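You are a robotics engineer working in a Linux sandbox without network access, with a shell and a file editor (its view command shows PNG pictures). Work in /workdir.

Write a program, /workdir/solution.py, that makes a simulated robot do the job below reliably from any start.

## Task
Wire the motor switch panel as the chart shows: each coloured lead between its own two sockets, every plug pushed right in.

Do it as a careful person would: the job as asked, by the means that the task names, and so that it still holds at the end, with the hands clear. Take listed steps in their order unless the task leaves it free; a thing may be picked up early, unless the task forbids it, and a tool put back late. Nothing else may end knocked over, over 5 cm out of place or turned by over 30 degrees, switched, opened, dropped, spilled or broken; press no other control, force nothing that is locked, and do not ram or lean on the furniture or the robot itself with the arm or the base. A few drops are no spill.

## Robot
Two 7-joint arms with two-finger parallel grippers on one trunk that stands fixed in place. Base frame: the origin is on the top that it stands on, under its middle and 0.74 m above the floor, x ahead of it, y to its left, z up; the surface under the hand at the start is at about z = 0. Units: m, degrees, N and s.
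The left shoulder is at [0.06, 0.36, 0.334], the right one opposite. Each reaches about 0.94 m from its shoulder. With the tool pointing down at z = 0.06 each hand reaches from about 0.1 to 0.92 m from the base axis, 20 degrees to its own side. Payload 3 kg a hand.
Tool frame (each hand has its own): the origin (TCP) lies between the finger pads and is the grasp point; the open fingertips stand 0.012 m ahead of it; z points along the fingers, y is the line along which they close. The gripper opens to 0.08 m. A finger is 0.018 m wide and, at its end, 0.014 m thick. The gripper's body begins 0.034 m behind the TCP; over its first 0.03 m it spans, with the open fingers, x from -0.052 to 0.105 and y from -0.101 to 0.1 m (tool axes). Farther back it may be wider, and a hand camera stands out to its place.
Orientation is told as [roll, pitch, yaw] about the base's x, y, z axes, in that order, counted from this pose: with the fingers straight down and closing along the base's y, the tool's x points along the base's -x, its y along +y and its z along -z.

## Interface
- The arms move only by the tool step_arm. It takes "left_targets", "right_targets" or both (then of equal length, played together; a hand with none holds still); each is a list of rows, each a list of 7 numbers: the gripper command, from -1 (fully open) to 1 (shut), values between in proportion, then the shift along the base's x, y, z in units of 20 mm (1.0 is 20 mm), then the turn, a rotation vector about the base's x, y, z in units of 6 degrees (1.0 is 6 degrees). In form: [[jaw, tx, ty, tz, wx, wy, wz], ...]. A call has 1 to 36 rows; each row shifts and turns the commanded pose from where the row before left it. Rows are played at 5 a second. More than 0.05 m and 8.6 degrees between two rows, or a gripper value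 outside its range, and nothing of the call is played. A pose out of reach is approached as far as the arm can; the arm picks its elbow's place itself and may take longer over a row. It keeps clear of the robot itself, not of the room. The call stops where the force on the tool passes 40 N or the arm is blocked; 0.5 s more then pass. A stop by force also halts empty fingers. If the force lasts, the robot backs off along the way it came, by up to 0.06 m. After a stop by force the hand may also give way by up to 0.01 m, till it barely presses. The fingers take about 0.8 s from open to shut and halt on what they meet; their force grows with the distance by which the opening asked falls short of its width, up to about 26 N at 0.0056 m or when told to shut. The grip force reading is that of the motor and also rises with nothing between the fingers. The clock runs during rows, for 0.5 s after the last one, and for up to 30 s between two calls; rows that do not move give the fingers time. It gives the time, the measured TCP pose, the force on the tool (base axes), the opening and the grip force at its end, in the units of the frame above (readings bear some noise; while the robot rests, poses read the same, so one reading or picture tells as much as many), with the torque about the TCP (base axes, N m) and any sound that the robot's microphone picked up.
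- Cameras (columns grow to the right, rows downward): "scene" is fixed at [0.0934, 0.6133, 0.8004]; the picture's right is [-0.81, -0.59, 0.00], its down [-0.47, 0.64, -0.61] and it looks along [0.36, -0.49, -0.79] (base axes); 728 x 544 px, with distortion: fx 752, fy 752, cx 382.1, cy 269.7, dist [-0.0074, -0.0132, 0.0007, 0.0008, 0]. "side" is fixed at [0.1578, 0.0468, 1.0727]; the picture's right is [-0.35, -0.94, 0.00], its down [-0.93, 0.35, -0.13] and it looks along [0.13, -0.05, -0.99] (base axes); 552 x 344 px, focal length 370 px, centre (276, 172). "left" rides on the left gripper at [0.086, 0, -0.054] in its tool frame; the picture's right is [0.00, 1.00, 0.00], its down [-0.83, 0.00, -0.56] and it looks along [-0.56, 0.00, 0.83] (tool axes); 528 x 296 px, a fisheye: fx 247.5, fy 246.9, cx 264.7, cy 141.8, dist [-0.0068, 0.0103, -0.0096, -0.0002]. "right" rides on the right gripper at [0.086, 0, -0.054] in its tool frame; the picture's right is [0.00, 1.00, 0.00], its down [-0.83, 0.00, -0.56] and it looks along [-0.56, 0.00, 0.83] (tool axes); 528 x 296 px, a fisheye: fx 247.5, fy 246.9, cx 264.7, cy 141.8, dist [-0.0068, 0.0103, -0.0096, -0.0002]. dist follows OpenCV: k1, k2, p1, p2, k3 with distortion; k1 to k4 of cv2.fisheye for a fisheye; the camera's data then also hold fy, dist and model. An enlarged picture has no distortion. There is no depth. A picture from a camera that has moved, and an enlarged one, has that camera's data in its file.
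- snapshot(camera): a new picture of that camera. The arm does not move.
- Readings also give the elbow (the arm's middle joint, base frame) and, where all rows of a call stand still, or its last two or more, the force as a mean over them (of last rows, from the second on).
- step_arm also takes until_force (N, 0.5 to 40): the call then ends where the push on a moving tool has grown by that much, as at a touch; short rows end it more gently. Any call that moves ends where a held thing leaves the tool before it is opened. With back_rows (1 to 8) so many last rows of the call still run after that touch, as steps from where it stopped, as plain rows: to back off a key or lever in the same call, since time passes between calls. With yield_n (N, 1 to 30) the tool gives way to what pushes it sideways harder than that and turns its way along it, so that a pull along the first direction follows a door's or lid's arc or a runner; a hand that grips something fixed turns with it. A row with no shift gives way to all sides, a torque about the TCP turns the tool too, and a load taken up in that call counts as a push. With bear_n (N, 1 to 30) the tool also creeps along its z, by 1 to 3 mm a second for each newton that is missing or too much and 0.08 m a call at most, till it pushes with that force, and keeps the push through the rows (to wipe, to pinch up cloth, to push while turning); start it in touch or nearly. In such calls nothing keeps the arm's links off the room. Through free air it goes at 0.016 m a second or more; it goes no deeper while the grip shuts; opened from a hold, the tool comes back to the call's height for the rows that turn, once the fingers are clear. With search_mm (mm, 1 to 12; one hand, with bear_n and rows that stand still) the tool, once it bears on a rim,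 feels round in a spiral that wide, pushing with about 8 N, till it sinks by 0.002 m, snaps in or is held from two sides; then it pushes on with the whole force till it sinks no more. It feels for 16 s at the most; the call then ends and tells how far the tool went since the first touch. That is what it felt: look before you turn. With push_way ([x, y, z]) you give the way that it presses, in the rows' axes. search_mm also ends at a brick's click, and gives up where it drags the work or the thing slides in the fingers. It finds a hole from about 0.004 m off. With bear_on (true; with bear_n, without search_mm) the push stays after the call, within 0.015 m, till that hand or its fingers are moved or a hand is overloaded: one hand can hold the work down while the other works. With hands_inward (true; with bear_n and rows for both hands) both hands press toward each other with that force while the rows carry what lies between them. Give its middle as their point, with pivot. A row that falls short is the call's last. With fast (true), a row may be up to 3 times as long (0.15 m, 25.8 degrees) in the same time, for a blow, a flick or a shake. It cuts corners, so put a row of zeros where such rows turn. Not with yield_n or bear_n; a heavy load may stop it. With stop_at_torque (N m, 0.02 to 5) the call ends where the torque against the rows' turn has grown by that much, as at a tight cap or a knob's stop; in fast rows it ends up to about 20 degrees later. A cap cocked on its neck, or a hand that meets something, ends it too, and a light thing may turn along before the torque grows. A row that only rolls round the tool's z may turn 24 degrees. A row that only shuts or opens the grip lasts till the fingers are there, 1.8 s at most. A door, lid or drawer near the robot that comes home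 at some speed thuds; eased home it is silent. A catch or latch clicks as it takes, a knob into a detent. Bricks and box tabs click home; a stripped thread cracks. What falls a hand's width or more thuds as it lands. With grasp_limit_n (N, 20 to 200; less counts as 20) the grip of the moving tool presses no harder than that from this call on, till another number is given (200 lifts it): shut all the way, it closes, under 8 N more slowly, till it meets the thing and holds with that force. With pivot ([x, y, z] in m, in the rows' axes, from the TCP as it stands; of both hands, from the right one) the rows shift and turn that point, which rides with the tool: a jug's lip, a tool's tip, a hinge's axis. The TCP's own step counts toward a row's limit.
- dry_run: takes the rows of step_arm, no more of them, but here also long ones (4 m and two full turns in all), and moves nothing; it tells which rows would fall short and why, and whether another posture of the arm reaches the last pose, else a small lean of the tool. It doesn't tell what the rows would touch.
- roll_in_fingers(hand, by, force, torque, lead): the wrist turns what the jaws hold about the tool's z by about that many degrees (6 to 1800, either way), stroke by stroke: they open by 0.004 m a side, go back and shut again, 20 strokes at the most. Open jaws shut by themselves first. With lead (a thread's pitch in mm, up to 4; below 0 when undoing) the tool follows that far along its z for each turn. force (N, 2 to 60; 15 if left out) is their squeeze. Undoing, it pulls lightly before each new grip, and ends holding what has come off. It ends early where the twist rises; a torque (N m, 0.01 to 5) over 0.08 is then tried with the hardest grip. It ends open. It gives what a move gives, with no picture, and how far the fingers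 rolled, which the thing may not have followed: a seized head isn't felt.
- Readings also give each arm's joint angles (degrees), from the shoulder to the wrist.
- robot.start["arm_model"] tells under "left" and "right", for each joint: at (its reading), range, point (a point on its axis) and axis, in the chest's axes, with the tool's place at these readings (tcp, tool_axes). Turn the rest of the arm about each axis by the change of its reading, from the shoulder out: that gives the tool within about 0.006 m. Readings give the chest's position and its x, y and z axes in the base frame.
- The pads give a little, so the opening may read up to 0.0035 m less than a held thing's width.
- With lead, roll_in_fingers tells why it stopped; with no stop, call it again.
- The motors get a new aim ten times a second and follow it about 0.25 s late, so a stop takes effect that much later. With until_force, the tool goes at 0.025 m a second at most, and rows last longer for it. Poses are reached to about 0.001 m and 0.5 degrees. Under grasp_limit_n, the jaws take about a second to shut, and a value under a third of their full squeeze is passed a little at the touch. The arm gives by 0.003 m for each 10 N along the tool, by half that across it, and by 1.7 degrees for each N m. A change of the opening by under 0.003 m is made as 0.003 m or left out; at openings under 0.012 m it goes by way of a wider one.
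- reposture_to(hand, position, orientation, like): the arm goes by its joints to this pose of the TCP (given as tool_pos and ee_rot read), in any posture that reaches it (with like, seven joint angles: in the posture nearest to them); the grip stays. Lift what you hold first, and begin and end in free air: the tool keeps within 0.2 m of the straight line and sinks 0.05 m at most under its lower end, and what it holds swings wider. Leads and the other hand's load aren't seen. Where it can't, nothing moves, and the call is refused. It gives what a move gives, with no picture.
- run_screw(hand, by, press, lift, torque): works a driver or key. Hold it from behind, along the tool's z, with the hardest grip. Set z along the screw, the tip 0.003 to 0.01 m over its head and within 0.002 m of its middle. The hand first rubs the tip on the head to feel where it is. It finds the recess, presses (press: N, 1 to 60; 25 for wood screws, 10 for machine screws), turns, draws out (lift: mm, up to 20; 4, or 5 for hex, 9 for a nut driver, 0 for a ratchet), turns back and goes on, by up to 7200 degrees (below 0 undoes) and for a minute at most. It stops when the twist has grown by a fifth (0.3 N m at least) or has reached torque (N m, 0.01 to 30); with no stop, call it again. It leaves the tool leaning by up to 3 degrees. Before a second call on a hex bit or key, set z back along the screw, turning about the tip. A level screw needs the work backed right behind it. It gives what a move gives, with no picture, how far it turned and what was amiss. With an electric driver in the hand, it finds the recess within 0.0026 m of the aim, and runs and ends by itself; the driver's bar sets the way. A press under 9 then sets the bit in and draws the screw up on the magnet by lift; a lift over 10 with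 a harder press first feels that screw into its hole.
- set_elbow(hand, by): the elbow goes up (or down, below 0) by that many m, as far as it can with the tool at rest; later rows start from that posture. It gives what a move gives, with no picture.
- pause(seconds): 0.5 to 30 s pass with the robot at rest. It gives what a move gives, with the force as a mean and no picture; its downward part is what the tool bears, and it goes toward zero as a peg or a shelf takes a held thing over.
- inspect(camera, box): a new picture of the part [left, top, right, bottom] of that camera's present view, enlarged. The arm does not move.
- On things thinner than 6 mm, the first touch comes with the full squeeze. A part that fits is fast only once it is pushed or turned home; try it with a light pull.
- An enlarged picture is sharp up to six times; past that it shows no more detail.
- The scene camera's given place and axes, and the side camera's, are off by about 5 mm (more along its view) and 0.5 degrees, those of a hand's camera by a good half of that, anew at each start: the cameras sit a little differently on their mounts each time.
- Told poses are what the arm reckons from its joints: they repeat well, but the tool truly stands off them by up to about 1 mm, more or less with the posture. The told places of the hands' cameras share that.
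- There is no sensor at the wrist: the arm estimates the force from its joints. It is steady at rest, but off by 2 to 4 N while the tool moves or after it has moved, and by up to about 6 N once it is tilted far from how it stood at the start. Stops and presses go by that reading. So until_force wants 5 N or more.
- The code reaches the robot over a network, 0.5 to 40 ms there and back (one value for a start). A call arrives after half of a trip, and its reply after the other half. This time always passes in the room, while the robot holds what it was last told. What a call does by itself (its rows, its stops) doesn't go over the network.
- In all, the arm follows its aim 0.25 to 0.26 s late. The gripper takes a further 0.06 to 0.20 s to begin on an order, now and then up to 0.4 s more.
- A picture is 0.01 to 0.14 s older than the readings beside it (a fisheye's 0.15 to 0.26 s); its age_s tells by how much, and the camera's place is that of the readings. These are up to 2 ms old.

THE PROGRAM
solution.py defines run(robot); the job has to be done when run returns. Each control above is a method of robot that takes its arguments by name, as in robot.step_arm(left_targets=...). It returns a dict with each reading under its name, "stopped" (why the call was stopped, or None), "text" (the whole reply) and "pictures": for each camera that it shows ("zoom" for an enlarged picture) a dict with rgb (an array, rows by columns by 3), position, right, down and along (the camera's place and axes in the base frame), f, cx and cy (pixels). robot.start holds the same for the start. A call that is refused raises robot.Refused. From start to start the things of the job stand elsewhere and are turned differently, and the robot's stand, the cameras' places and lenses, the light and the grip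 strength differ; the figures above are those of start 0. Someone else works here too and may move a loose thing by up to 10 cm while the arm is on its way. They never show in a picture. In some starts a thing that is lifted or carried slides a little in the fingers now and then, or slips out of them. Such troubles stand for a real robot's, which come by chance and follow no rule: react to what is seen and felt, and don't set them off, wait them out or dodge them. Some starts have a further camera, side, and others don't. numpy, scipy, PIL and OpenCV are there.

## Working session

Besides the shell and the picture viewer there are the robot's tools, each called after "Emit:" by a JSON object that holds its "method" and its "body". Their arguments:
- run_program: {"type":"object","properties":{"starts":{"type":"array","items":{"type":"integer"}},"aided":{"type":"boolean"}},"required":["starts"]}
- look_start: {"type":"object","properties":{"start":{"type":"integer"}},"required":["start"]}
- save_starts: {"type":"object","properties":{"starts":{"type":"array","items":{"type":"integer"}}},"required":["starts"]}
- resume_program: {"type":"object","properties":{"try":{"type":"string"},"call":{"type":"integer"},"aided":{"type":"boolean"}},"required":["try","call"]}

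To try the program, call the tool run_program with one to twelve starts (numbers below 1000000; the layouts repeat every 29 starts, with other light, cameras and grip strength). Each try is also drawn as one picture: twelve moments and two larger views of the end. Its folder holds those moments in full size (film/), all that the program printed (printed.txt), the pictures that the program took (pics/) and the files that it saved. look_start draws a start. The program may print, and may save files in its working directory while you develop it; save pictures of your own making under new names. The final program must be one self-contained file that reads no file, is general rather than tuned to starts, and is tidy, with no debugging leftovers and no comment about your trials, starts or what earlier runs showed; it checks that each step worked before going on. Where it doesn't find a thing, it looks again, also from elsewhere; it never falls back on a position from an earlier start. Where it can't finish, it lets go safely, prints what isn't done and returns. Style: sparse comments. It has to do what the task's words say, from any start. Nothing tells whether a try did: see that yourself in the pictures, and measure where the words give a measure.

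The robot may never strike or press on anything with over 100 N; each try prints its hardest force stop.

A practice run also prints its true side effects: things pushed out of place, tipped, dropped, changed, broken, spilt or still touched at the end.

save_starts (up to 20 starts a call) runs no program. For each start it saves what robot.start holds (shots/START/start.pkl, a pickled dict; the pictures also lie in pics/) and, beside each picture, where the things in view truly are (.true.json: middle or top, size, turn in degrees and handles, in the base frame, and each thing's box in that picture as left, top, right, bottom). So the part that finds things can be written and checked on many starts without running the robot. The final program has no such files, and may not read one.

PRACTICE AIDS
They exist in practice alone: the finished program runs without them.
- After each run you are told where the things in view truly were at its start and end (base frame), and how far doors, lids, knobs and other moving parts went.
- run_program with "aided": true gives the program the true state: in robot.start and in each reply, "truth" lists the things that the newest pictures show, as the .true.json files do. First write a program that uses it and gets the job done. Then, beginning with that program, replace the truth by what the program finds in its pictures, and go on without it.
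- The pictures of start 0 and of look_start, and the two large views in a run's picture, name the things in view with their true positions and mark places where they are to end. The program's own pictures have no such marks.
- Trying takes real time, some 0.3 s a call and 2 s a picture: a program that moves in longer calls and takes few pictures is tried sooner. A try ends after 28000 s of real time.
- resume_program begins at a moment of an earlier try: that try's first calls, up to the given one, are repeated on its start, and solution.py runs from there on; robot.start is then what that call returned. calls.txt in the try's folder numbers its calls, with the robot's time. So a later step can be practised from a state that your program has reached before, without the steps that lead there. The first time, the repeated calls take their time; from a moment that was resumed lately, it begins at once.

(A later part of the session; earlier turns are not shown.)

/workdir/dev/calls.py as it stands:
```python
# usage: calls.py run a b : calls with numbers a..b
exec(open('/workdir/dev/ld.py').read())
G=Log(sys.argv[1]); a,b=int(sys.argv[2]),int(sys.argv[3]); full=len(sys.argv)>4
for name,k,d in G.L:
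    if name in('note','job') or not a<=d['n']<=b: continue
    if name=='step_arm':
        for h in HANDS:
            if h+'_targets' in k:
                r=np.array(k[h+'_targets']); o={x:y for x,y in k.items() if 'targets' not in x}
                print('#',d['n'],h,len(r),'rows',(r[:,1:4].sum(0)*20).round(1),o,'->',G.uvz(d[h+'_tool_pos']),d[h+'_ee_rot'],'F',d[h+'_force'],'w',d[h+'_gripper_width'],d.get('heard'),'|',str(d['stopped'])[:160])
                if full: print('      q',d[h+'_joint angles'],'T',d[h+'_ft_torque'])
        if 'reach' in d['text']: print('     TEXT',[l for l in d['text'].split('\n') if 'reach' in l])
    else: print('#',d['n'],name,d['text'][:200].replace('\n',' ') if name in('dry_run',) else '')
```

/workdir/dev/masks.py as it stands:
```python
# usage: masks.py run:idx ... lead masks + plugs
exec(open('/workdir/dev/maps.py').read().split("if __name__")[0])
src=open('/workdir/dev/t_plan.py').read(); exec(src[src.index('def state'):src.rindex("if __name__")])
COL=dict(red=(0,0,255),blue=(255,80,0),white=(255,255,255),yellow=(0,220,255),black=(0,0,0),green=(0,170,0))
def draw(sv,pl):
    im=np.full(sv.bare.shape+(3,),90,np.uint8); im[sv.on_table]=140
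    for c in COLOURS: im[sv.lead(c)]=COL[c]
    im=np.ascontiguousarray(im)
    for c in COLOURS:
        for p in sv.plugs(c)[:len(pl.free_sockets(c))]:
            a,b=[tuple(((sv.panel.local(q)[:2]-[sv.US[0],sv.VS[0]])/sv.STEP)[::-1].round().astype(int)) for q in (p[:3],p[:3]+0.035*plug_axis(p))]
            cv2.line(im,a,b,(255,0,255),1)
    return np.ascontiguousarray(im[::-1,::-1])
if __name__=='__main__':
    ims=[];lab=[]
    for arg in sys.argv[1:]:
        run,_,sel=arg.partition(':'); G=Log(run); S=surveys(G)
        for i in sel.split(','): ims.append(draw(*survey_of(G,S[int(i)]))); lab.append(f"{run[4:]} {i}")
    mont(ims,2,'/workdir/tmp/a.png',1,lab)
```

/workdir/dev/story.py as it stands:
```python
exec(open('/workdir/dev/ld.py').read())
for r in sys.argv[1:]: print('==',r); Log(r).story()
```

```bash
cd /workdir; cat src/i_job.py
```

```text
class Job:
    def __init__(self, robot):
        self.arms = Arms(robot)
        self.panel, self.planner = None, None
        self.table, self.proud = {}, {}
        self.move, self.carrying = None, None

    def calibrate(self):
        arms, unsure = self.arms, list(HANDS)
        for x, pitch in ((0.37, 0.25), (0.40, 0.55), (0.34, 0.0)):
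            arms.play({hand: [np.array([x, side * 0.24, 0.27, 0, pitch])] for hand, side in SIDES.items()}, settle=2)
            for hand in list(unsure):
                view = arms.view(hand)
                self.table[hand] = table_colour(view)
                *error, quality = mount_error(view, *arms.frame(hand))
                if quality > 0.5:
                    arms.mount[hand] = np.array(error)
                    unsure.remove(hand)
            if not unsure:
                return
        print("Going on without calibration of these hand cameras:", ", ".join(unsure))

    def locate_panel(self):
        views = []
        for x, y in ((0.35, 0.0), (0.35, 0.14), (0.35, -0.14), (0.42, 0.0)):
            self.arms.play({hand: [eased(hand, np.array([x, y + side * 0.19, 0.17, 0, -0.14]))]
                            for hand, side in SIDES.items()}, settle=2)
            views += [self.arms.view(hand) for hand in HANDS]
            self.panel = find_panel(views)
            if self.panel:
                return
        raise Trouble("the panel's sockets were not found")

    def locate_chart(self):
        self.arms.opening = dict.fromkeys(HANDS, OPENING)
        for hand, u, v, z in (("right", -0.02, -0.06, 0.27), ("left", -0.02, 0.08, 0.27), ("right", 0.0, -0.2, 0.3),
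                              ("left", 0.0, 0.2, 0.3), ("right", -0.08, 0.0, 0.32)):
            self.arms.play({hand: [self.panel.pose(u, v, z, -0.55)], other(hand): [aside(other(hand))]}, settle=2)
            wiring = read_chart(self.arms.view(hand), self.panel)
            if wiring:
                self.planner = Planner(self.panel, wiring)
                return
        raise Trouble("the chart could not be read")

    def look(self, hands, solids):
        hidden = solids + [solid for hand in hands for solid in self.arms.fingers(hand)]
        return Survey(self.panel, [self.arms.view(hand) for hand in hands], hidden)

    def unwind(self, hand):
        """Gets an arm that is stuck at the end of its joints up into free air and into an easy posture."""
        arms = self.arms
        for pitch in (0.3, 0.0, -0.3):
            u, v, z = self.panel.local(arms.aim[hand][:3])
            if z < 0.27:
                arms.play({hand: [np.r_[self.panel.place([min(u, -0.07), v, 0.3]), arms.aim[hand][3], pitch]]})
        if arms.aim[hand][2] > 0.17 and arms.is_twisted(hand):
            arms.reposture(hand, np.array([0.36, SIDES[hand] * 0.3, 0.35, 0.0, 0.0]))

    def rise_to(self, poses):
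        """Takes both hands straight up out of the leads, then to these poses."""
        arms, paths = self.arms, {}
        for hand, pose in poses.items():
            heights = [z for z in (0.09, 0.15) if z > arms.aim[hand][2] + 0.01]
            paths[hand] = [eased(hand, arms.shifted(hand, (z - arms.aim[hand][2]) * UP)) for z in heights] + [pose]
        try:
            arms.move(paths, settle=2)
        except Trouble:
            for hand in HANDS:
                self.unwind(hand)
            arms.move({hand: [pose] for hand, pose in poses.items()}, settle=2)

    def survey(self, attempt):
        """Looks down on the whole table with both hands; later attempts stand elsewhere."""
        du, spread, z = ((0, 0.25, 0.30), (0.07, 0.36, 0.30), (-0.02, 0.17, 0.34))[attempt % 3]
        u = max(-0.07, 0.35 - self.panel.origin[0]) + du
        self.rise_to({hand: self.panel.pose(u, side * spread, z, 0.42) for hand, side in SIDES.items()})
        survey = self.look(HANDS, board_solids(self.panel) + housing_solids(self.panel, self.planner.filled))
        for hand in filter(self.arms.is_twisted, HANDS):
            self.arms.reposture(hand, self.arms.aim[hand])
        return survey

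    def audit(self):
        """Sees from close above which plugs are in their sockets, and which of them stand proud."""
        arms, panel, planner = self.arms, self.panel, self.planner
        self.rise_to({hand: panel.pose(0.03, side * 0.17, 0.2, 0.42) for hand, side in SIDES.items()})
        survey, self.proud = self.look(HANDS, []), {}
        for hand, view, maps in zip(HANDS, survey.views, survey.maps):
            depths = {}
            for colour, socket in ((c, s) for c in COLOURS for s in planner.wiring[c] if SIDES[hand] * SOCKETS[s] > 0):
                plug, score = find_seated_plug(view, maps[colour], panel, SOCKETS[socket])
                planner.filled.pop(socket, None)
                if score > 0.4:
                    planner.filled[socket] = colour
                    corner = np.clip(view.project(plug[:3]) - [48, 30], 0, np.array(view.rgb.shape[1::-1]) - [96, 72])
                    zoom = arms.view(hand, np.r_[corner, corner + [96, 72]].astype(int).tolist())
                    depths[socket] = panel.local(fit_seated_plug(zoom, plug)[:3])[0] + TIP
                NOTE('seat', socket=socket, score=score, rough=plug, depth=depths.get(socket))
            self.proud.update(shortfalls(depths))
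        arms.sounds.clear()

    def first_in_reach(self, options):
        """The cheapest of these moves that the arms can do, or None."""
        graspable, refusals = {}, 0
        for cost, move in sorted((option for option in options if option[0] < np.inf), key=first):
            to_grasp, to_goal = self.planner.route(move)
            idle, key = {other(move.hand): [aside(other(move.hand))]}, (move.hand, *to_grasp[-2])
            if graspable.get(key) is False:
                continue
            if self.arms.can_reach({move.hand: to_grasp + to_goal, **idle}):
                NOTE('plan', colour=move.colour, park=move.socket is None, hand=move.hand, plug=move.hold.pose, grasp=move.grasp, goal=move.goal, socket=move.socket, kind=move.hold.kind, side=move.hold.side, cost=cost, run_in=move.hold.run_in)
                return move
            if key not in graspable:
                graspable[key] = self.arms.can_reach({move.hand: to_grasp + to_goal[:4], **idle})
            refusals += 1
            if refusals > 100:
                break
        return None

    def choose(self, survey, attempt):
        """The next move. Other leads get their turn once attempts keep failing."""
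        for colour, park in self.planner.agenda(survey)[:1 + attempt // 2]:
            move = self.first_in_reach(self.planner.moves(survey, colour, park))
            if move:
                return move
        raise Trouble("no lead is in sight and in reach")

    def approach(self, move):
        self.move = move
        self.arms.move({move.hand: approach_path(move), other(move.hand): [aside(other(move.hand))]}, settle=2)

    def look_closer(self, move):
        """The move again, planned from right above what is to be gripped."""
        near, known = self.look([move.hand], housing_solids(self.panel, self.planner.filled)), move.hold.pose
        poses = near.plugs(move.colour) if move.hold.kind == "plug" else near.cable_spots(move.colour)
        poses = [p for p in poses if np.linalg.norm(p[:2] - known[:2]) < 0.02 and abs(wrap(p[3] - known[3])) < 0.6]
        if not poses:
            raise Trouble(f"the {move.colour} lead is no longer where it was")
        pose, planner = min(poses, key=lambda p: np.linalg.norm(p[:2] - known[:2])), self.planner
        holds = planner.plug_holds(near, move.colour, pose) if move.hold.kind == "plug" else [(0, Hold("cable", pose))]
        ways = [(base + cost, way) for base, hold in holds
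                for cost, way in planner.ways(move.colour, hold._replace(side=move.hold.side), move.goals, [move.hand])]
        better = self.first_in_reach(way for way in ways if abs(way[1].grasp[3] - move.grasp[3]) < 2)
        if not better:
            raise Trouble(f"there is no room for the hand at the {move.colour} lead")
        return better

    def pick(self, move):
        """Takes hold of the lead; returns the plug's middle and direction in tool axes."""
        arms, hand, grasp = self.arms, move.hand, move.grasp
        arms.opening[hand] = opening_for(wrap(grasp[3] - move.hold.pose[3]))
        down = landing(move.hold, grasp)
        arms.move({hand: [eased(hand, down + [0, 0, z, 0, 0]) for z in (0.07, 0.048)]}, step=0.025)
        down += np.r_[arms.lag(hand), 0, 0]
        arms.play({hand: [down + [0, 0, 0.015, 0, 0], down]}, step=0.005, until_force=10)
        if move.hold.run_in and arms.frame(hand)[0][2] < grasp[2] + 0.0012:
            slide = move.hold.run_in * unit(move.hold.pose[3]) + 0.001 * UP
            arms.play({hand: [arms.shifted(hand, 0.001 * UP), arms.shifted(hand, slide)]}, step=0.005, until_force=10)
        miss = arms.frame(hand)[0] - grasp[:3]
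        if miss[2] > 0.0012 + 0.001 * bool(move.hold.run_in) or np.linalg.norm(miss[:2]) > 0.005:
            raise Trouble(f"the fingers met something beside the {move.colour} lead")
        arms.grip(hand, 0.0)
        self.check_grip(move)
        position, axes = arms.frame(hand)
        return [1, 0, 1] * (np.array([move.hold.pose[:3] - position, unit(grasp[3])]) @ axes)

    def check_grip(self, move):
        low, high = (0.0015, 0.008) if move.hold.kind == "cable" else (0.009, 0.013)
        if not low < self.arms.width(move.hand) < high:
            raise Trouble(f"the {move.colour} lead is not between the pads")

    def push(self, hand, distance, **options):
        """Aims the hand that far toward the panel from where it is; the arm's give turns the excess into force."""
        shift = (distance - self.arms.lag(hand) @ self.panel.inward) * self.panel.inward
        self.arms.play({hand: [self.arms.shifted(hand, shift)]}, step=0.004, **options)

    def line_up(self, move, held):
        """Measures plug and ring in one picture and brings the pin before the hole; returns its tip in tool axes."""
        arms, panel, hand = self.arms, self.panel, move.hand
        view, (position, axes) = arms.view(hand, HELD_BOX), arms.frame(hand)
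        direction = axes @ held[1]
        expected = np.r_[position + axes @ held[0], np.arctan2(direction[1], direction[0]), np.arcsin(direction[2])]
        arms.play({hand: [arms.shifted(hand, 0.014 * UP)]}, step=0.01, settle=1)
        plug, quality = fit_held_plug(view, arms.view(hand, HELD_BOX), expected)
        ring, clarity = fit_ring(view, goldness(view, self.table[hand]), panel, SOCKETS[move.socket])
        NOTE('fit', hand=hand, colour=move.colour, socket=move.socket, plug=plug, quality=quality, ring=ring, clarity=clarity, held=held, frame=(position, axes))
        tip = (plug[:3] + TIP * plug_axis(plug) - position) @ axes

        def pose(depth, pitch):
            return np.r_[ring + depth * panel.inward - attitude(panel.yaw, pitch) @ tip, panel.yaw, pitch]

        level = move.goal[4] + plug[4]
        pitches = [p for p in level + np.linspace(-0.06, 0.06, 9) if self.planner.hand_is_clear(pose(TIP - FRONT, p))]
        if quality < 0.2 or clarity < 0.08 or not pitches:
            raise Trouble(f"the {move.colour} plug cannot be lined up with its socket")
        arms.move({hand: [pose(-0.004, min(pitches, key=lambda p: abs(p - level)))]}, step=0.01, settle=1)
        position, axes = arms.frame(hand)
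        error = ring - position - axes @ tip
        error -= (error @ panel.inward) * panel.inward
        if np.linalg.norm(error) > 0.0004:
            arms.move({hand: [arms.shifted(hand, error)]})
        return tip

    def push_home(self, move, tip):
        """Pushes the pin in, feeling for the hole if need be; returns whether the plug snapped home."""
        arms, hand = self.arms, move.hand

        def depth():
            position, axes = arms.frame(hand)
            return self.panel.local(position + axes @ tip)[0]

        arms.sounds.discard("snap")
        self.push(hand, 0.011 - depth(), settle=1, until_force=13)
        NOTE('enter', depth=depth())
        if depth() < 0.005:
            arms.play({hand: []}, settle=5, bear_n=14, search_mm=5, push_way=self.panel.inward.tolist())
            NOTE('search', depth=depth())
        for force in (21, 25, 34):
            if not 0.005 < depth() < 0.024 or "snap" in arms.sounds:
                break
            if force == 25 and depth() > 0.008:
                # A plug that is askew in the grip jams; let go, it lines up with its socket.
                self.push(hand, -0.0005)
                arms.grip(hand, OPENING)
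                arms.grip(hand, 0.0)
                self.check_grip(move)
            self.push(hand, max(TIP - FRONT - depth(), 0) + force / STIFFNESS, settle=1, until_force=33)
            NOTE('push', depth=depth(), snapped="snap" in arms.sounds)
        home = "snap" in arms.sounds
        self.push(hand, -0.0005 if home else -0.008 - depth())
        return home

    def insert(self, move, held):
        for _ in range(2):
            self.check_grip(move)
            if self.push_home(move, self.line_up(move, held)):
                self.planner.filled[move.socket] = move.colour
                return
            self.arms.move({move.hand: [move.goal]}, step=0.01, settle=2)
        raise Trouble(f"the {move.colour} plug did not go home")

    def let_go(self, hand):
        self.carrying = None
        self.arms.grip(hand, max(self.arms.opening[hand], OPENING))
        self.arms.play({hand: [self.arms.shifted(hand, 0.035 * UP)]}, step=0.018)

    def touch_down(self, hand, pose):
        if self.arms.play({hand: [pose]}, step=0.005, until_force=6):
            self.arms.play({hand: [self.arms.shifted(hand, 0.003 * UP)]})

    def hoist(self, move, lift, transfer):
        """Carries a hanging lead, with gentle changes of speed and a rest so that it does not swing."""
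        arms, hand = self.arms, move.hand
        if move.hold.kind == "plug":
            self.planner.hung_by[move.colour] = move.hold.side
        arms.move({hand: lift}, step=0.04, smooth=5)
        self.check_grip(move)
        if arms.is_twisted(hand):
            arms.reposture(hand, lift[-1])
            arms.play({hand: []}, settle=20)
        arms.move({hand: transfer}, step=0.04, settle=10, smooth=5)
        self.check_grip(move)

    def carry_out(self, move):
        arms, planner, hand = self.arms, self.planner, move.hand
        self.approach(move)
        if move.hold.kind != "seated":
            move = self.move = self.look_closer(move)
        held = self.pick(move)
        self.carrying = hand
        planner.tries[move.colour, move.hold.kind] += 1
        planner.tries[move.colour, "park"] += move.socket is None
        if move.hold.kind == "seated":
            planner.tries[move.hold.source, "seated"] += 1
            del planner.filled[move.hold.source]
            self.push(hand, -0.035)
            self.check_grip(move)
            arms.sounds.clear()
        lift, transfer, last = planner.carry_legs(move, arms.aim[hand])
        if lift:
            self.hoist(move, lift, transfer)
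        arms.move({hand: last}, step=0.025, settle=0 if move.socket is None else 2)
        if move.socket is None:
            self.check_grip(move)
            self.touch_down(hand, move.goal)
        else:
            self.insert(move, held)
        self.let_go(hand)

    def press_again(self, socket):
        """Grips a plug that stands proud and pushes it the rest of the way."""
        planner, gap = self.planner, self.proud[socket]
        planner.tries[socket, "press"] += 1
        hold = planner.seated_hold(socket, TIP - FRONT - gap)
        move = self.first_in_reach(planner.ways(planner.filled[socket], hold, [Goal(0, -TIP, SOCKETS[socket], socket)]))
        if not move:
            raise Trouble(f"the {planner.filled[socket]} plug that stands proud is out of reach")
        self.approach(move)
        self.pick(move)
        self.push(move.hand, gap + 22 / STIFFNESS, settle=2, until_force=28)
        self.push(move.hand, -0.0005)
        self.let_go(move.hand)

    def set_down(self, hand):
        """Lowers what is carried onto the table in front of the panel; returns whether there was a way."""
        arms = self.arms
        u, v, z = self.panel.local(arms.aim[hand][:3])
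        for spot in product((min(u, -0.11), -0.075), (v, v - 0.06, v + 0.06, 0.0)):
            path = [eased(hand, self.panel.pose(*at, arms.aim[hand][4]))
                    for at in ((spot[0], v, z), (*spot, max(z, 0.085)), (*spot, 0.05))]
            if arms.can_reach({hand: path}):
                arms.play({hand: path}, step=0.025)
                self.touch_down(hand, arms.shifted(hand, -0.032 * UP))
                return True
        return False

    def recover(self):
        """Sets down whatever is carried and opens the hands."""
        arms, hand = self.arms, self.carrying
        if hand and arms.width(hand) > 0.0015 and not self.set_down(hand) and arms.aim[hand][2] > 0.1:
            self.unwind(hand)
            self.set_down(hand)
        for hand in HANDS:
            if arms.opening[hand] == 0:
                self.let_go(hand)

    def is_wired(self):
        return len(self.planner.filled) == len(SOCKETS)

    def advance(self, failures):
        """Does the next step; returns whether there is nothing left to do."""
        if self.is_wired() or failures % 3 == 2 or "pop" in self.arms.sounds:
            self.audit()
            for socket in self.proud:
                if self.planner.tries[socket, "press"] < 3:
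                    self.press_again(socket)
                    return False
            if self.is_wired():
                return True
        self.carry_out(self.choose(self.survey(failures), failures))
        return False

    def work(self):
        self.calibrate()
        self.locate_panel()
        self.locate_chart()
        failures = 0
        for _ in range(90):
            self.move = None
            try:
                if self.advance(failures):
                    return
                failures = 0
            except (Trouble, self.arms.robot.Refused) as trouble:
                print("Trying again:", trouble)
                NOTE('trouble', text=str(trouble))
                self.planner.misses += [self.move] if self.move else []
                self.recover()
                failures += 1
                if failures > 11:
                    break
        raise Trouble("too many attempts failed")

    def withdraw(self):
        for hand in HANDS:
            self.arms.play({hand: [self.arms.shifted(hand, max(0.3 - self.arms.aim[hand][2], 0) * UP)]})

    def left_undone(self):
        if self.planner is None:
            return ["no lead is wired"]
        return ([f"the {colour} lead is not wired" for colour in COLOURS if self.planner.free_sockets(colour)]
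                + [f"a {self.planner.filled.get(socket)} plug may not be right in" for socket in self.proud])


def run(robot):
    job = Job(robot)
    try:
        job.work()
    except (Trouble, robot.Refused) as trouble:
        print("Giving up:", trouble)
    job.withdraw()
    undone = job.left_undone()
    print("Not done: " + "; ".join(undone) if undone else "All six leads are wired and every plug is right in.")
```

```bash
cd /workdir; python3 dev/story.py 033_start53 033_start54 033_start85 033_start66 033_start84 | cut -c1-220
```

```text
== 033_start53
#15 t=21 yellow park right plug [-129.  263.] -23 hand -23 0.0 goal [  11. -530.] side -1 cost 4.7
#32 t=57 green park right plug [-48. 244.] -14 hand -14 -0.25 goal [-111.  530.] side -1 cost 14.8
#48 t=90 blue -> 7 left plug [ -97. -113.] -5 hand -5 0.0 goal  side 1 cost 1.1
#69 t=116 blue -> 1 left plug [-77. 102.] -6 hand -6 0.0 goal  side -1 cost 0.4
#90 t=144 yellow -> 6 right plug [  -5. -585.] -6 hand -6 0.0 goal  side 1 cost 1.4
#115 t=188 yellow -> 5 left plug [-39.  18.] 5 hand -1 -0.25 goal  side -1 cost 1.4
     #122 fit d=[ 3.  -0.  -0.6] rise -6.8 q 0.88 ring [0.9 0. ] 0.50 err [  3.    -1.11 -15.32] tilt 83 yaw 3
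#136 t=217 white -> 4 right plug [ -5. 392.] 35 hand -11 0.0 goal  side 1 cost 4.8
     # 139 STOP/heard stopped in row 1 (right hand): the force on the tool passed its limit at 40 N (the reading None
     # 139 trouble {'text': 'the white lead is not between the pads'}
#148 t=236 white -> 4 left plug [ -1. 389.] 19 hand -10 0.0 goal  side 1 cost 9.6
#170 t=271 white -> 3 left plug [-39. 124.] 15 hand 3 -0.25 goal  side -1 cost 3.7
#191 t=299 red -> 0 left plug [ -60. -202.] -13 hand -13 0.0 goal  side 1 cost 3.9
#214 t=336 red -> 2 right plug [-33. 324.] 18 hand 0 -0.25 goal  side -1 cost 4.2
#235 t=365 black -> 8 right plug [-117. -277.] -6 hand -6 0.2 goal  side -1 cost 4.6
#258 t=402 black -> 10 left plug [ -46. -197.] -26 hand -9 -0.25 goal  side 1 cost 5.8
#279 t=430 green park left plug [-102.  529.] -8 hand -8 0.38 goal [-45. 470.] side -1 cost 20.9
#295 t=461 green -> 11 right plug [-41. 468.] -7 hand -7 -0.25 goal  side -1 cost 8.2
#319 t=504 green -> 9 right plug [ -25. -340.] -30 hand 11 -0.25 goal  side 1 cost 11.9
     #326 fit d=[ 6.  -0.2 -0.7] rise 0.1 q 0.67 ring [ 1.7 -0.8] 0.57 err [ -1.97   0.4  -14.76] tilt 91 yaw 0
       push 15.8 False F [-30.9, -0.5, 3.0] w 0.0101
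== 033_start54
#15 t=21 red park left plug [-166.  -85.] -20 hand -20 0.0 goal [ 71. 560.] side 1 cost 4.7
#31 t=57 yellow park right plug [-178.  215.] -8 hand -8 0.0 goal [ -49. -620.] side 1 cost 7.2
#49 t=94 green park right plug [-48. 217.] -10 hand 1 0.0 goal [  11. -440.] side -1 cost 14.0
#65 t=128 blue -> 7 left plug [ -77. -124.] 10 hand 10 0.0 goal  side 1 cost 1.3
#86 t=154 blue -> 1 left plug [-113.   90.] 6 hand 6 0.0 goal  side -1 cost 0.4
#107 t=182 yellow -> 6 right plug [ -40. -620.] 8 hand 8 0.0 goal  side 1 cost 1.4
#132 t=226 yellow -> 5 left plug [-49.  37.] 25 hand 8 -0.25 goal  side -1 cost 2.4
#153 t=255 white park right plug [ 22. 394.] 13 hand -10 -0.42 goal [-62. 410.] side 1 cost 10.9
     # 156 trouble {'text': 'the white lead is not between the pads'}
#165 t=275 white park left plug [ 14. 441.] 0 hand 0 0.0 goal [ 11. 470.] side -1 cost 9.6
#181 t=306 white -> 4 left plug [  2. 425.] 0 hand 0 0.0 goal  side 1 cost 1.4
#204 t=342 white -> 3 left plug [-30. 117.] 7 hand 1 -0.32 goal  side -1 cost 5.6
     #211 fit d=[14.3  0.3 -0.6] rise -7.1 q 0.63 ring [0.7 0.2] 0.45 
       push 23.1 False F [-7.8, 0.6, 0.8] w 0.0103
#229 t=374 black -> 8 right plug [ -88. -251.] -29 hand -29 0.2 goal  side -1 cost 3.2
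#252 t=410 black -> 10 left plug [ -39. -193.] -23 hand 0 -0.25 goal  side 1 cost 5.3
#273 t=439 red -> 0 left plug [ 80. 558.] 7 hand 7 0.0 goal  side 1 cost 2.3
#297 t=482 red -> 2 right plug [-48. 338.] 24 hand 7 -0.25 goal  side -1 cost 3.2
#318 t=511 green -> 11 right plug [  18. -440.] -6 hand -6 -0.25 goal  side -1 cost 8.1
     #327 fit d=[ 1.   0.6 -0.3] rise -2.6 q 0.94 ring [0.5 0. ] 0.55 err [  0.91   0.32 -14.81] tilt 88 yaw 1
#342 t=551 green -> 9 right plug [ -50. -351.] -34 hand -11 -0.25 goal  side 1 cost 9.6
== 033_start85
#15 t=21 yellow park right plug [-78. 231.] -2 hand -2 0.0 goal [  71. -620.] side 1 cost 4.2
#32 t=57 green park right plug [-76. 160.] 20 hand 20 0.0 goal [  11. -470.] side 1 cost 14.1
#48 t=90 blue -> 7 left plug [ -88. -119.] -6 hand -6 0.0 goal  side 1 cost 1.2
#69 t=116 blue -> 1 right plug [-66.  83.] -11 hand -11 0.0 goal  side -1 cost 0.3
#90 t=147 yellow -> 6 right plug [  80. -621.] 7 hand 7 0.0 goal  side 1 cost 0.7
     #101 fit d=[ 1.2 -0.  -0.3] rise -2.7 q 1.04 ring [ 0.4 -0.2] 0.41 err [  1.2    0.61 -14.71] tilt 87 yaw -1
#115 t=192 yellow -> 5 right plug [-56.  52.] 31 hand 3 0.0 goal  side -1 cost 3.4
#136 t=220 white -> 4 left plug [ 13. 366.] -28 hand -28 0.0 goal  side 1 cost 2.2
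#159 t=258 white -> 3 right plug [-63. 128.] 32 hand 15 -0.13 goal  side -1 cost 2.1
     # 161 trouble {'text': 'the fingers met something beside the white lead'}
#168 t=273 white -> 3 right plug [-62. 131.] 33 hand 10 0.0 goal  side -1 cost 9.2
#189 t=301 red -> 0 right plug [ -62. -207.] 20 hand 20 0.0 goal  side 1 cost 5.7
     # 195 trouble {'text': 'a motion was stopped: out of reach'}
#220 t=345 black -> 8 left plug [ -46. -273.] -3 hand -3 -0.13 goal  side -1 cost 0.7
#243 t=382 black -> 10 left plug [ -47. -199.] -27 hand -9 -0.25 goal  side 1 cost 3.7
#264 t=411 red -> 0 left plug [ -74. -291.] 38 hand 32 0.2 goal  side 1 cost 7.0
     #273 fit d=[ 1.8 -0.  -0.3] rise -4.8 q 1.02 ring [0.8 0. ] 0.24 err [  3.14   0.13 -16.09] tilt 83 yaw -3
#287 t=451 red -> 2 right plug [-54. 349.] 28 hand 10 -0.25 goal  side -1 cost 5.8
#308 t=481 green -> 11 left plug [   7. -412.] 8 hand 8 -0.25 goal  side -1 cost 4.1
#331 t=518 green -> 9 left plug [ -53. -342.] -22 hand -10 -0.25 goal  side 1 cost 2.7
== 033_start66
#15 t=20 yellow park right plug [-144.  222.] 3 hand 3 0.0 goal [  71. -530.] side -1 cost 4.4
#32 t=54 green park left plug [-65. 182.] 11 hand 11 0.0 goal [ 71. 590.] side -1 cost 10.1
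#48 t=86 blue -> 7 left plug [-78. -94.] 13 hand 13 0.0 goal  side 1 cost 0.4
#68 t=111 blue -> 1 right plug [-126.  116.] 12 hand 12 0.0 goal  side -1 cost 0.2
#89 t=141 yellow -> 6 right plug [  59. -583.] -5 hand -5 0.0 goal  side 1 cost 0.6
#112 t=179 yellow -> 5 left plug [-34.  13.] 2 hand 2 -0.25 goal  side -1 cost 2.6
     #119 fit d=[ 4.7  0.2 -0.4] rise -5.9 q 0.92 ring [0.  0.3] 0.53 err [  4.73  -0.39 -14.8 ] tilt 84 yaw 2
#133 t=207 white -> 4 right plug [  4. 356.] 9 hand -8 -0.25 goal  side 1 cost 5.1
#156 t=244 white -> 3 right plug [-34. 123.] 15 hand -2 -0.25 goal  side -1 cost 4.7
#177 t=273 red -> 0 left plug [ -64. -189.] 22 hand 22 0.0 goal  side 1 cost 4.1
#200 t=310 red -> 2 right plug [-44. 334.] 24 hand 7 -0.25 goal  side -1 cost 3.6
#221 t=340 black -> 10 left plug [ -69. -297.] -31 hand -31 -0.25 goal  side 1 cost 9.7
     # 223 trouble {'text': 'the fingers met something beside the black lead'}
#230 t=357 black -> 8 left plug [ -87. -312.] -66 hand -38 -0.25 goal  side -1 cost 12.1
     #240 fit d=[-8.  -0.  -0.3] rise -1.9 q 0.43 ring [-0.3  0.2] 0.54 err [ 12.76   0.44 -14.73] tilt 94 yaw 181
       push 16.5 False F [-25.4, 4.2, -6.5] w 0.0101
     # 247 trouble {'text': 'the black lead is not between the pads'}
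     # 249 STOP/heard stopped in row 2 (left hand): the force on the tool passed its limit at 40 N (the readings None
#267 t=402 black -> 8 left plug [-86. -50.] 73 hand 45 -0.13 goal  side -1 cost 4.6
     # 269 trouble {'text': 'the fingers met something beside the black lead'}
#276 t=417 black -> 10 left plug [ -27. -118.] 9 hand 3 -0.32 goal  side 1 cost 6.3
       push 13.7 False F [-26.0, 10.4, 2.2] w 0.0099
#309 t=470 black -> 8 left plug [-168. -154.] 132 hand -228 0.0 goal  side 1 cost 4.2
#333 t=508 green -> 11 left plug [ 81. 590.] -7 hand -7 -0.25 goal  side -1 cost 5.5
     #343 fit d=[1.2 0.2 0.1] rise -2.6 q 0.90 ring [ 0.2 -0.4] 0.56 err [  1.51   0.26 -14.39] tilt 87 yaw 0
#358 t=554 green -> 9 left plug [ -46. -341.] -24 hand -7 -0.25 goal  side 1 cost 4.8
== 033_start84
#15 t=21 red park left plug [-122. -141.] 16 hand 16 0.0 goal [ 71. 530.] side 1 cost 4.7
#34 t=62 green park right plug [-136.  153.] -31 hand -31 0.2 goal [ -47. -440.] side -1 cost 15.9
#52 t=99 yellow park right plug [-104.  238.] 19 hand 19 0.0 goal [  71. -620.] side 1 cost 4.0
#69 t=134 blue -> 7 right plug [-65. -74.] -3 hand -3 0.0 goal  side 1 cost 0.3
#90 t=159 blue -> 1 right plug [-48. 139.] -4 hand -4 -0.25 goal  side -1 cost 1.5
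#111 t=189 yellow -> 6 right plug [  80. -622.] 6 hand 6 0.0 goal  side 1 cost 0.4
#136 t=235 yellow -> 5 right plug [-96.  67.] 59 hand 59 -0.13 goal  side -1 cost 8.4
     # 138 trouble {'text': 'the fingers met something beside the yellow lead'}
#145 t=251 yellow -> 5 right plug [-96.  67.] 58 hand 35 0.0 goal  side -1 cost 12.0
#167 t=283 white -> 4 left plug [ -6. 385.] -10 hand -10 0.0 goal  side 1 cost 1.8
     # 180 STOP/heard stopped in row 5 (left hand): it sank and bears again, or is held from two sides; the comm None
       search 7.8  F [-1.9, -0.9, 1.2] w 0.0099
#191 t=329 white -> 3 right plug [-37. 126.] 16 hand -1 -0.25 goal  side -1 cost 3.5
     #198 fit d=[ 3.5 -0.2 -0.1] rise -3.2 q 0.84 ring [1.6 0.6] 0.44 
#212 t=357 black -> 8 left plug [ -47. -307.] 20 hand 20 -0.13 goal  side -1 cost 1.0
     #221 fit d=[ 0.2  0.2 -0.2] rise 5.8 q 1.05 ring [0.9 0.4] 0.43 err [  0.05  -0.18 -13.92] tilt 96 yaw -1
#236 t=396 black -> 10 left plug [ -49. -200.] -29 hand -11 -0.25 goal  side 1 cost 4.0
     #243 fit d=[3.3 0.1 0.3] rise 4.7 q 0.98 ring [0.7 0.4] 0.51 err [  0.28  -1.28 -14.11] tilt 95 yaw 2
#257 t=425 red -> 0 left plug [ 81. 529.] 4 hand 4 0.0 goal  side 1 cost 3.3
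     #266 fit d=[ 1.2  0.3 -0.2] rise -3.2 q 0.97 ring [1.2 0.2] 0.30 err [  2.38  -0.71 -14.25] tilt 85 yaw -1
#280 t=462 red -> 2 left plug [-52. 343.] 28 hand 5 0.0 goal  side -1 cost 5.3
#301 t=492 green -> 11 left plug [ -32. -442.] -10 hand -10 -0.25 goal  side -1 cost 3.6
#324 t=529 green -> 9 left plug [ -51. -344.] -28 hand -10 -0.25 goal  side 1 cost 3.9
```

```bash
cd /workdir; python3 dev/calls.py 033_start66 221 252 q | cut -c1-230; sed -n 1,40p dev/sv.py
```

```text
# 221 dry_run every row is in reach
# 222 left 3 rows [-22.5  12.1 -42. ] {} -> [-107.1 -272.    63.4] [-0.2, -8.3, -31.3] F [0.4, 1.3, -0.4] w 0.0207 None | None
      q [62.2, 48.4, 8.4, 88.9, -18.3, 37.6, 50.1] T [-0.02, 0.07, 0.1]
# 223 left 10 rows [ -1.7  -0.8 -48.4] {'until_force': 10} -> [-108.7 -273.2   17.3] [0.4, -14.2, -31.5] F [-1.0, 3.9, 5.5] w 0.0207 None | None
      q [66.9, 52.7, 2.7, 89.6, -23.4, 28.4, 56.6] T [-0.1, -0.07, 0.03]
# 224 left 21 rows [109.5 633.7 285.5] {} -> [  1.7 359.8 299.9] [0.0, 24.0, -0.2] F [1.7, -1.3, -0.5] w 0.0207 None | None
      q [17.8, -13.6, -12.0, 135.7, -0.1, 81.5, 6.6] T [0.11, 0.03, 0.11]
# 224 right 21 rows [109.8 239.3 -35. ] {} -> [   1.5 -360.3  299.2] [-0.1, 24.1, 0.2] F [0.1, -0.3, 2.6] w 0.02 None | None
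      q [30.1, -15.8, -33.5, 135.4, -9.1, 82.4, 2.4] T [0.03, -0.11, -0.04]
# 225 snapshot 
# 226 snapshot 
# 227 dry_run every row is in reach
# 228 left 19 rows [ -97.6 -654.1 -195. ] {} -> [ -96.9 -294.   104.3] [0.3, 0.1, -40.3] F [0.4, 0.8, 0.7] w 0.0207 None | None
      q [60.2, 52.1, 11.9, 73.8, -11.6, 55.5, 33.9] T [-0.07, -0.01, 0.14]
# 228 right 19 rows [-109.8 -239.3   35. ] {} -> [-108.5 -599.9  333.7] [0.0, 0.2, 0.1] F [-0.2, -0.3, 2.0] w 0.02 None | None
      q [9.1, -45.5, -49.0, 145.1, -34.4, 72.2, -18.0] T [0.0, 0.05, 0.12]
# 229 snapshot 
# 230 dry_run every row is in reach
# 231 left 4 rows [ 21.3 -41.  -42. ] {} -> [ -75.9 -335.1   62.9] [-0.1, -14.1, -37.5] F [-0.8, 2.7, -0.1] w 0.0315 None | None
      q [65.5, 59.4, 5.3, 69.6, -18.1, 40.1, 43.0] T [-0.19, -0.02, 0.12]
# 232 left 10 rows [ -1.5   0.1 -48. ] {'until_force': 10} -> [ -76.4 -335.2   14.3] [0.0, -14.2, -37.5] F [1.4, 1.3, 1.3] w 0.0315 None | None
      q [66.0, 65.4, 4.5, 66.0, -18.4, 37.7, 43.5] T [-0.02, 0.07, -0.07]
# 233 left 9 rows [-14.5  32.9   1. ] {'until_force': 10} -> [ -91.2 -302.6   15.6] [0.0, -14.2, -37.5] F [0.1, -1.9, 0.6] w 0.0315 None | None
      q [66.0, 58.0, 3.5, 80.1, -19.8, 31.0, 46.1] T [0.08, -0.13, -0.11]
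# 234 left 1 rows [0. 0. 0.] {} -> [ -91.4 -302.2   15.2] [0.0, -14.2, -37.6] F [-0.8, -1.0, -0.9] w 0.0103 None | None
      q [66.1, 58.0, 3.5, 80.2, -19.8, 30.9, 46.1] T [0.08, -0.13, -0.08]
# 235 left 16 rows [ 23.4   0.  319. ] {} -> [ -67.7 -302.8  334.3] [0.1, -14.3, -0.3] F [-1.2, 2.5, -1.2] w 0.0103 None | None
      q [70.4, 40.0, -0.7, 61.3, -13.5, 74.1, 72.8] T [-0.17, -0.35, 0.04]
# 236 left 20 rows [ 72.5 156.    0. ] {} -> [   4.8 -146.4  334.7] [0.2, -14.0, 0.2] F [-1.1, 0.3, -0.8] w 0.0101 None | None
      q [61.0, 16.1, -3.0, 99.0, -13.2, 58.3, 64.7] T [-0.02, -0.27, 0.12]
# 237 left 20 rows [ -50.    24.9 -289.6] {} -> [ -45.  -121.8   44.8] [0.2, -14.0, 0.2] F [-1.3, 1.7, -0.2] w 0.0101 None | None
      q [65.3, 36.2, -6.6, 115.6, -21.8, 23.0, 80.1] T [-0.09, -0.27, 0.14]
# 238 inspect 
# 239 left 3 rows [ 0.  0. 14.] {} -> [ -45.  -121.5   58.7] [0.2, -14.0, 0.2] F [-0.4, 2.3, -2.2] w 0.0101 None | None
      q [65.2, 34.4, -6.3, 116.2, -21.5, 24.3, 79.6] T [-0.21, -0.15, -0.03]
# 240 inspect 
# 241 left 3 rows [15.6 -0.2  0.1] {} -> [ -29.1 -121.9   59.2] [0.1, -16.0, 0.2] F [-1.2, 0.9, -1.8] w 0.0101 None | None
      q [65.9, 35.3, -8.3, 114.9, -23.2, 23.6, 80.4] T [0.02, -0.17, 0.03]
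# 242 left 1 rows [-0.   0.6  0.4] {} -> [ -29.3 -121.8   59.1] [0.2, -16.0, 0.2] F [-1.0, 1.1, -1.9] w 0.0101 None | None
      q [65.9, 35.3, -8.3, 114.9, -23.2, 23.7, 80.4] T [-0.01, -0.15, 0.02]
# 243 left 5 rows [15.  0.  0.] {'until_force': 13} -> [ -14.4 -121.2   59.5] [0.2, -16.0, 0.2] F [-2.1, 0.2, -1.2] w 0.0101 None | None
      q [64.4, 36.1, -7.9, 113.4, -22.6, 24.0, 78.7] T [-0.11, -0.35, 0.18]
# 244 left 5 rows [15.  0.  0.] {'until_force': 33} -> [ -11.1 -122.2   54.6] [0.6, -15.3, -0.4] F [-25.4, 4.2, -6.5] w 0.0101 None | None
      q [63.4, 37.1, -7.1, 112.4, -22.0, 24.5, 77.2] T [-0.02, -0.15, 0.21]
# 245 left 3 rows [-9.9 -0.   0. ] {} -> [ -11.7 -121.6   58.4] [0.2, -15.9, 0.1] F [-5.1, 2.2, -3.8] w 0.0101 None | None
      q [64.0, 36.4, -7.7, 113.0, -22.4, 24.2, 78.1] T [-0.13, -0.18, 0.12]
# 246 left 1 rows [0. 0. 0.] {} -> [ -11.8 -121.5   58.4] [0.1, -16.0, 0.2] F [-0.1, 1.3, -2.1] w 0.0202 None | None
      q [64.2, 36.4, -7.9, 113.1, -22.5, 24.0, 78.4] T [-0.09, -0.16, 0.16]
# 247 left 1 rows [0. 0. 0.] {} -> [ -11.8 -121.4   58.3] [0.1, -16.0, 0.2] F [-0.2, 1.1, -2.0] w 0.0 None | None
      q [64.2, 36.4, -7.9, 113.1, -22.5, 24.0, 78.4] T [-0.08, -0.16, 0.16]
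# 248 left 1 rows [0. 0. 0.] {} -> [ -11.8 -121.4   58.2] [0.1, -16.0, 0.2] F [-0.3, 1.2, -2.2] w 0.02 None | None
      q [64.2, 36.5, -7.9, 113.1, -22.5, 24.0, 78.4] T [-0.1, -0.17, 0.17]
# 249 left 2 rows [ 0.  0. 35.] {} -> [ -11.4 -121.7   77.8] [0.2, -15.7, -0.1] F [0.1, 1.6, 0.1] w 0.02 None | stopped in row 2 (left hand): the force on the tool passed its limit at 40 N (the readings are from after the stop); t
      q [63.5, 34.0, -7.1, 113.6, -21.8, 26.0, 76.9] T [-0.13, -0.1, 0.02]
# 250 left 13 rows [ 40.9 291.7 122.2] {} -> [ 29.5 170.4 199.5] [-0.1, 23.7, 0.1] F [2.6, -0.6, 1.1] w 0.02 None | None
      q [30.5, 7.6, -4.3, 127.6, 11.9, 66.8, 19.5] T [0.08, 0.06, 0.11]
# 250 right 13 rows [ 139.5  429.3 -135. ] {} -> [  31.6 -171.5  198.4] [0.2, 24.3, 0.1] F [1.0, 1.2, 1.8] w 0.02 None | None
      q [42.3, 4.2, -25.0, 132.6, 9.5, 67.2, 11.3] T [-0.16, 0.06, -0.07]
# 251 snapshot 
# 252 snapshot 
# usage: sv.py run:callno ... : the survey before that call, as picture and masks
exec(open('/workdir/dev/masks.py').read().rsplit("if __name__",1)[0])
def survey_before(G,n): return [s for s in surveys(G) if s[0][3]['n']<n and s[0][4]['left_tool_pos'][2]>0.25][-1]
if __name__=='__main__':
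    ims=[];lab=[]
    for arg in sys.argv[1:]:
        run,_,sel=arg.partition(':'); G=Log(run)
        for n in sel.split(','):
            s=survey_before(G,int(n)); ims+=[rect(G,*s,res=0.002,u=(0.2,-0.33),v=0.68),draw(*survey_of(G,s))]; lab+=[f"{run[4:]} {n}",""]
    mont(ims,2,'/workdir/tmp/a.png',1,lab)
```

```bash
cd /workdir; ls runs/033_start66/pics | sed -n 1,200p | tr '\n' ' '; sed -n 1,30p dev/pv.py; sed -n 218,245p runs/033_start66/calls.txt | cut -c1-120
```

```text
000_left.json 000_left.png 000_right.json 000_right.png 000_scene.json 000_scene.png 000_side.json 000_side.png 002_left.json 002_left.png 003_right.json 003_right.png 006_left.json 006_left.png 007_right.json 007_right.png 009_right.json 009_right.png 012_left.json 012_left.png 013_right.json 013_right.png 017_right.json 017_right.png 034_left.json 034_left.png 035_right.json 035_right.png 039_left.json 039_left.png 055_left.json 055_left.png 056_right.json 056_right.png 060_left.json 060_left.png 067_zoom.json 067_zoom.png 069_zoom.json 069_zoom.png 079_left.json 079_left.png 080_right.json 080_right.png 084_right.json 084_right.png 091_zoom.json 091_zoom.png 093_zoom.json 093_zoom.png 103_left.json 103_left.png 104_right.json 104_right.png 108_right.json 108_right.png 118_zoom.json 118_zoom.png 120_zoom.json 120_zoom.png 130_left.json 130_left.png 131_right.json 131_right.png 135_left.json 135_left.png 142_zoom.json 142_zoom.png 144_zoom.json 144_zoom.png 154_left.json 154_left.png 155_right.json 155_right.png 158_right.json 158_right.png 168_zoom.json 168_zoom.png 170_zoom.json 170_zoom.png 180_left.json 180_left.png 181_right.json 181_right.png 184_right.json 184_right.png 191_zoom.json 191_zoom.png 193_zoom.json 193_zoom.png 202_left.json 202_left.png 203_right.json 203_right.png 207_left.json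 207_left.png 216_zoom.json 216_zoom.png 218_zoom.json 218_zoom.png 228_left.json 228_left.png 229_right.json 229_right.png 232_right.json 232_right.png 238_zoom.json 238_zoom.png 241_zoom.json 241_zoom.png 250_left.json 250_left.png 251_right.json 251_right.png 255_left.json 255_left.png 260_left.json 260_left.png 261_right.json 261_right.png 264_left.json 264_left.png 274_zoom.json 274_zoom.png 277_zoom.json 277_zoom.png 288_left.json 288_left.png 289_right.json 289_right.png 290_zoom.json 290_zoom.png 291_zoom.json 291_zoom.png 292_zoom.json 292_zoom.png 293_zoom.json 293_zoom.png 294_zoom.json 294_zoom.png 295_zoom.json 295_zoom.png 296_zoom.json 296_zoom.png 297_zoom.json 297_zoom.png 299_left.json 299_left.png 300_right.json 300_right.png 304_left.json 304_left.png 309_left.json 309_left.png 310_right.json 310_right.png 313_left.json 313_left.png 324_zoom.json 324_zoom.png 326_zoom.json 326_zoom.png 339_left.json 339_left.png 340_right.json 340_right.png 348_left.json 348_left.png 356_zoom.json 356_zoom.png 358_zoom.json 358_zoom.png 369_left.json 369_left.png 370_right.json 370_right.png 374_left.json 374_left.png 384_zoom.json 384_zoom.png 386_zoom.json 386_zoom.png 395_left.json 395_left.png 396_right.json 396_right.png 400_left.json 400_left.png 407_zoom.json 407_zoom.png 409_zoom.json 409_zoom.png 418_left.json 418_left.png 419_right.json 419_right.png 420_zoom.json 420_zoom.png 421_zoom.json 421_zoom.png # usage: pv.py run:n,n ... : the hand picture taken last before call n (centre crop, enlarged)
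exec(open('/workdir/dev/ld.py').read())
ims=[];lab=[]
for arg in sys.argv[1:]:
    run,_,sel=arg.partition(':'); G=Log(run)
    for n in sel.split(','):
        p=[p for p in G.pics if p[3]['n']<=int(n) and p[1]=='snapshot'][-1]
        im=bgr(G.view(p).rgb)[40:296,134:394]; ims.append(cv2.resize(im,None,fx=2,fy=2,interpolation=cv2.INTER_CUBIC)); lab.append(f"{run[4:]} #{p[3]['n']}")
mont(ims,3,'/workdir/tmp/a.png',1,lab)
218 336.1 s dry_run
219 340.1 s step_arm
220 340.1 s snapshot
221 340.9 s dry_run
222 342.1 s step_arm
223 344.6 s step_arm
224 349.3 s step_arm
225 349.3 s snapshot
226 349.4 s snapshot
227 352.4 s dry_run
228 356.7 s step_arm
229 356.8 s snapshot
230 357.7 s dry_run
231 359.0 s step_arm
232 361.6 s step_arm
233 363.9 s step_arm
234 365.0 s step_arm
235 368.8 s step_arm
236 373.3 s step_arm
237 377.8 s step_arm
238 377.8 s inspect
239 379.0 s step_arm
240 379.0 s inspect
241 380.6 s step_arm
242 381.4 s step_arm
243 382.9 s step_arm
244 384.4 s step_arm
245 385.5 s step_arm
```

```bash
cd /workdir; python3 dev/pv.py 033_start66:220,229; cp tmp/a.png tmp/b.png; python3 dev/sv.py 033_start66:221,228
```

```text
(no output)
```

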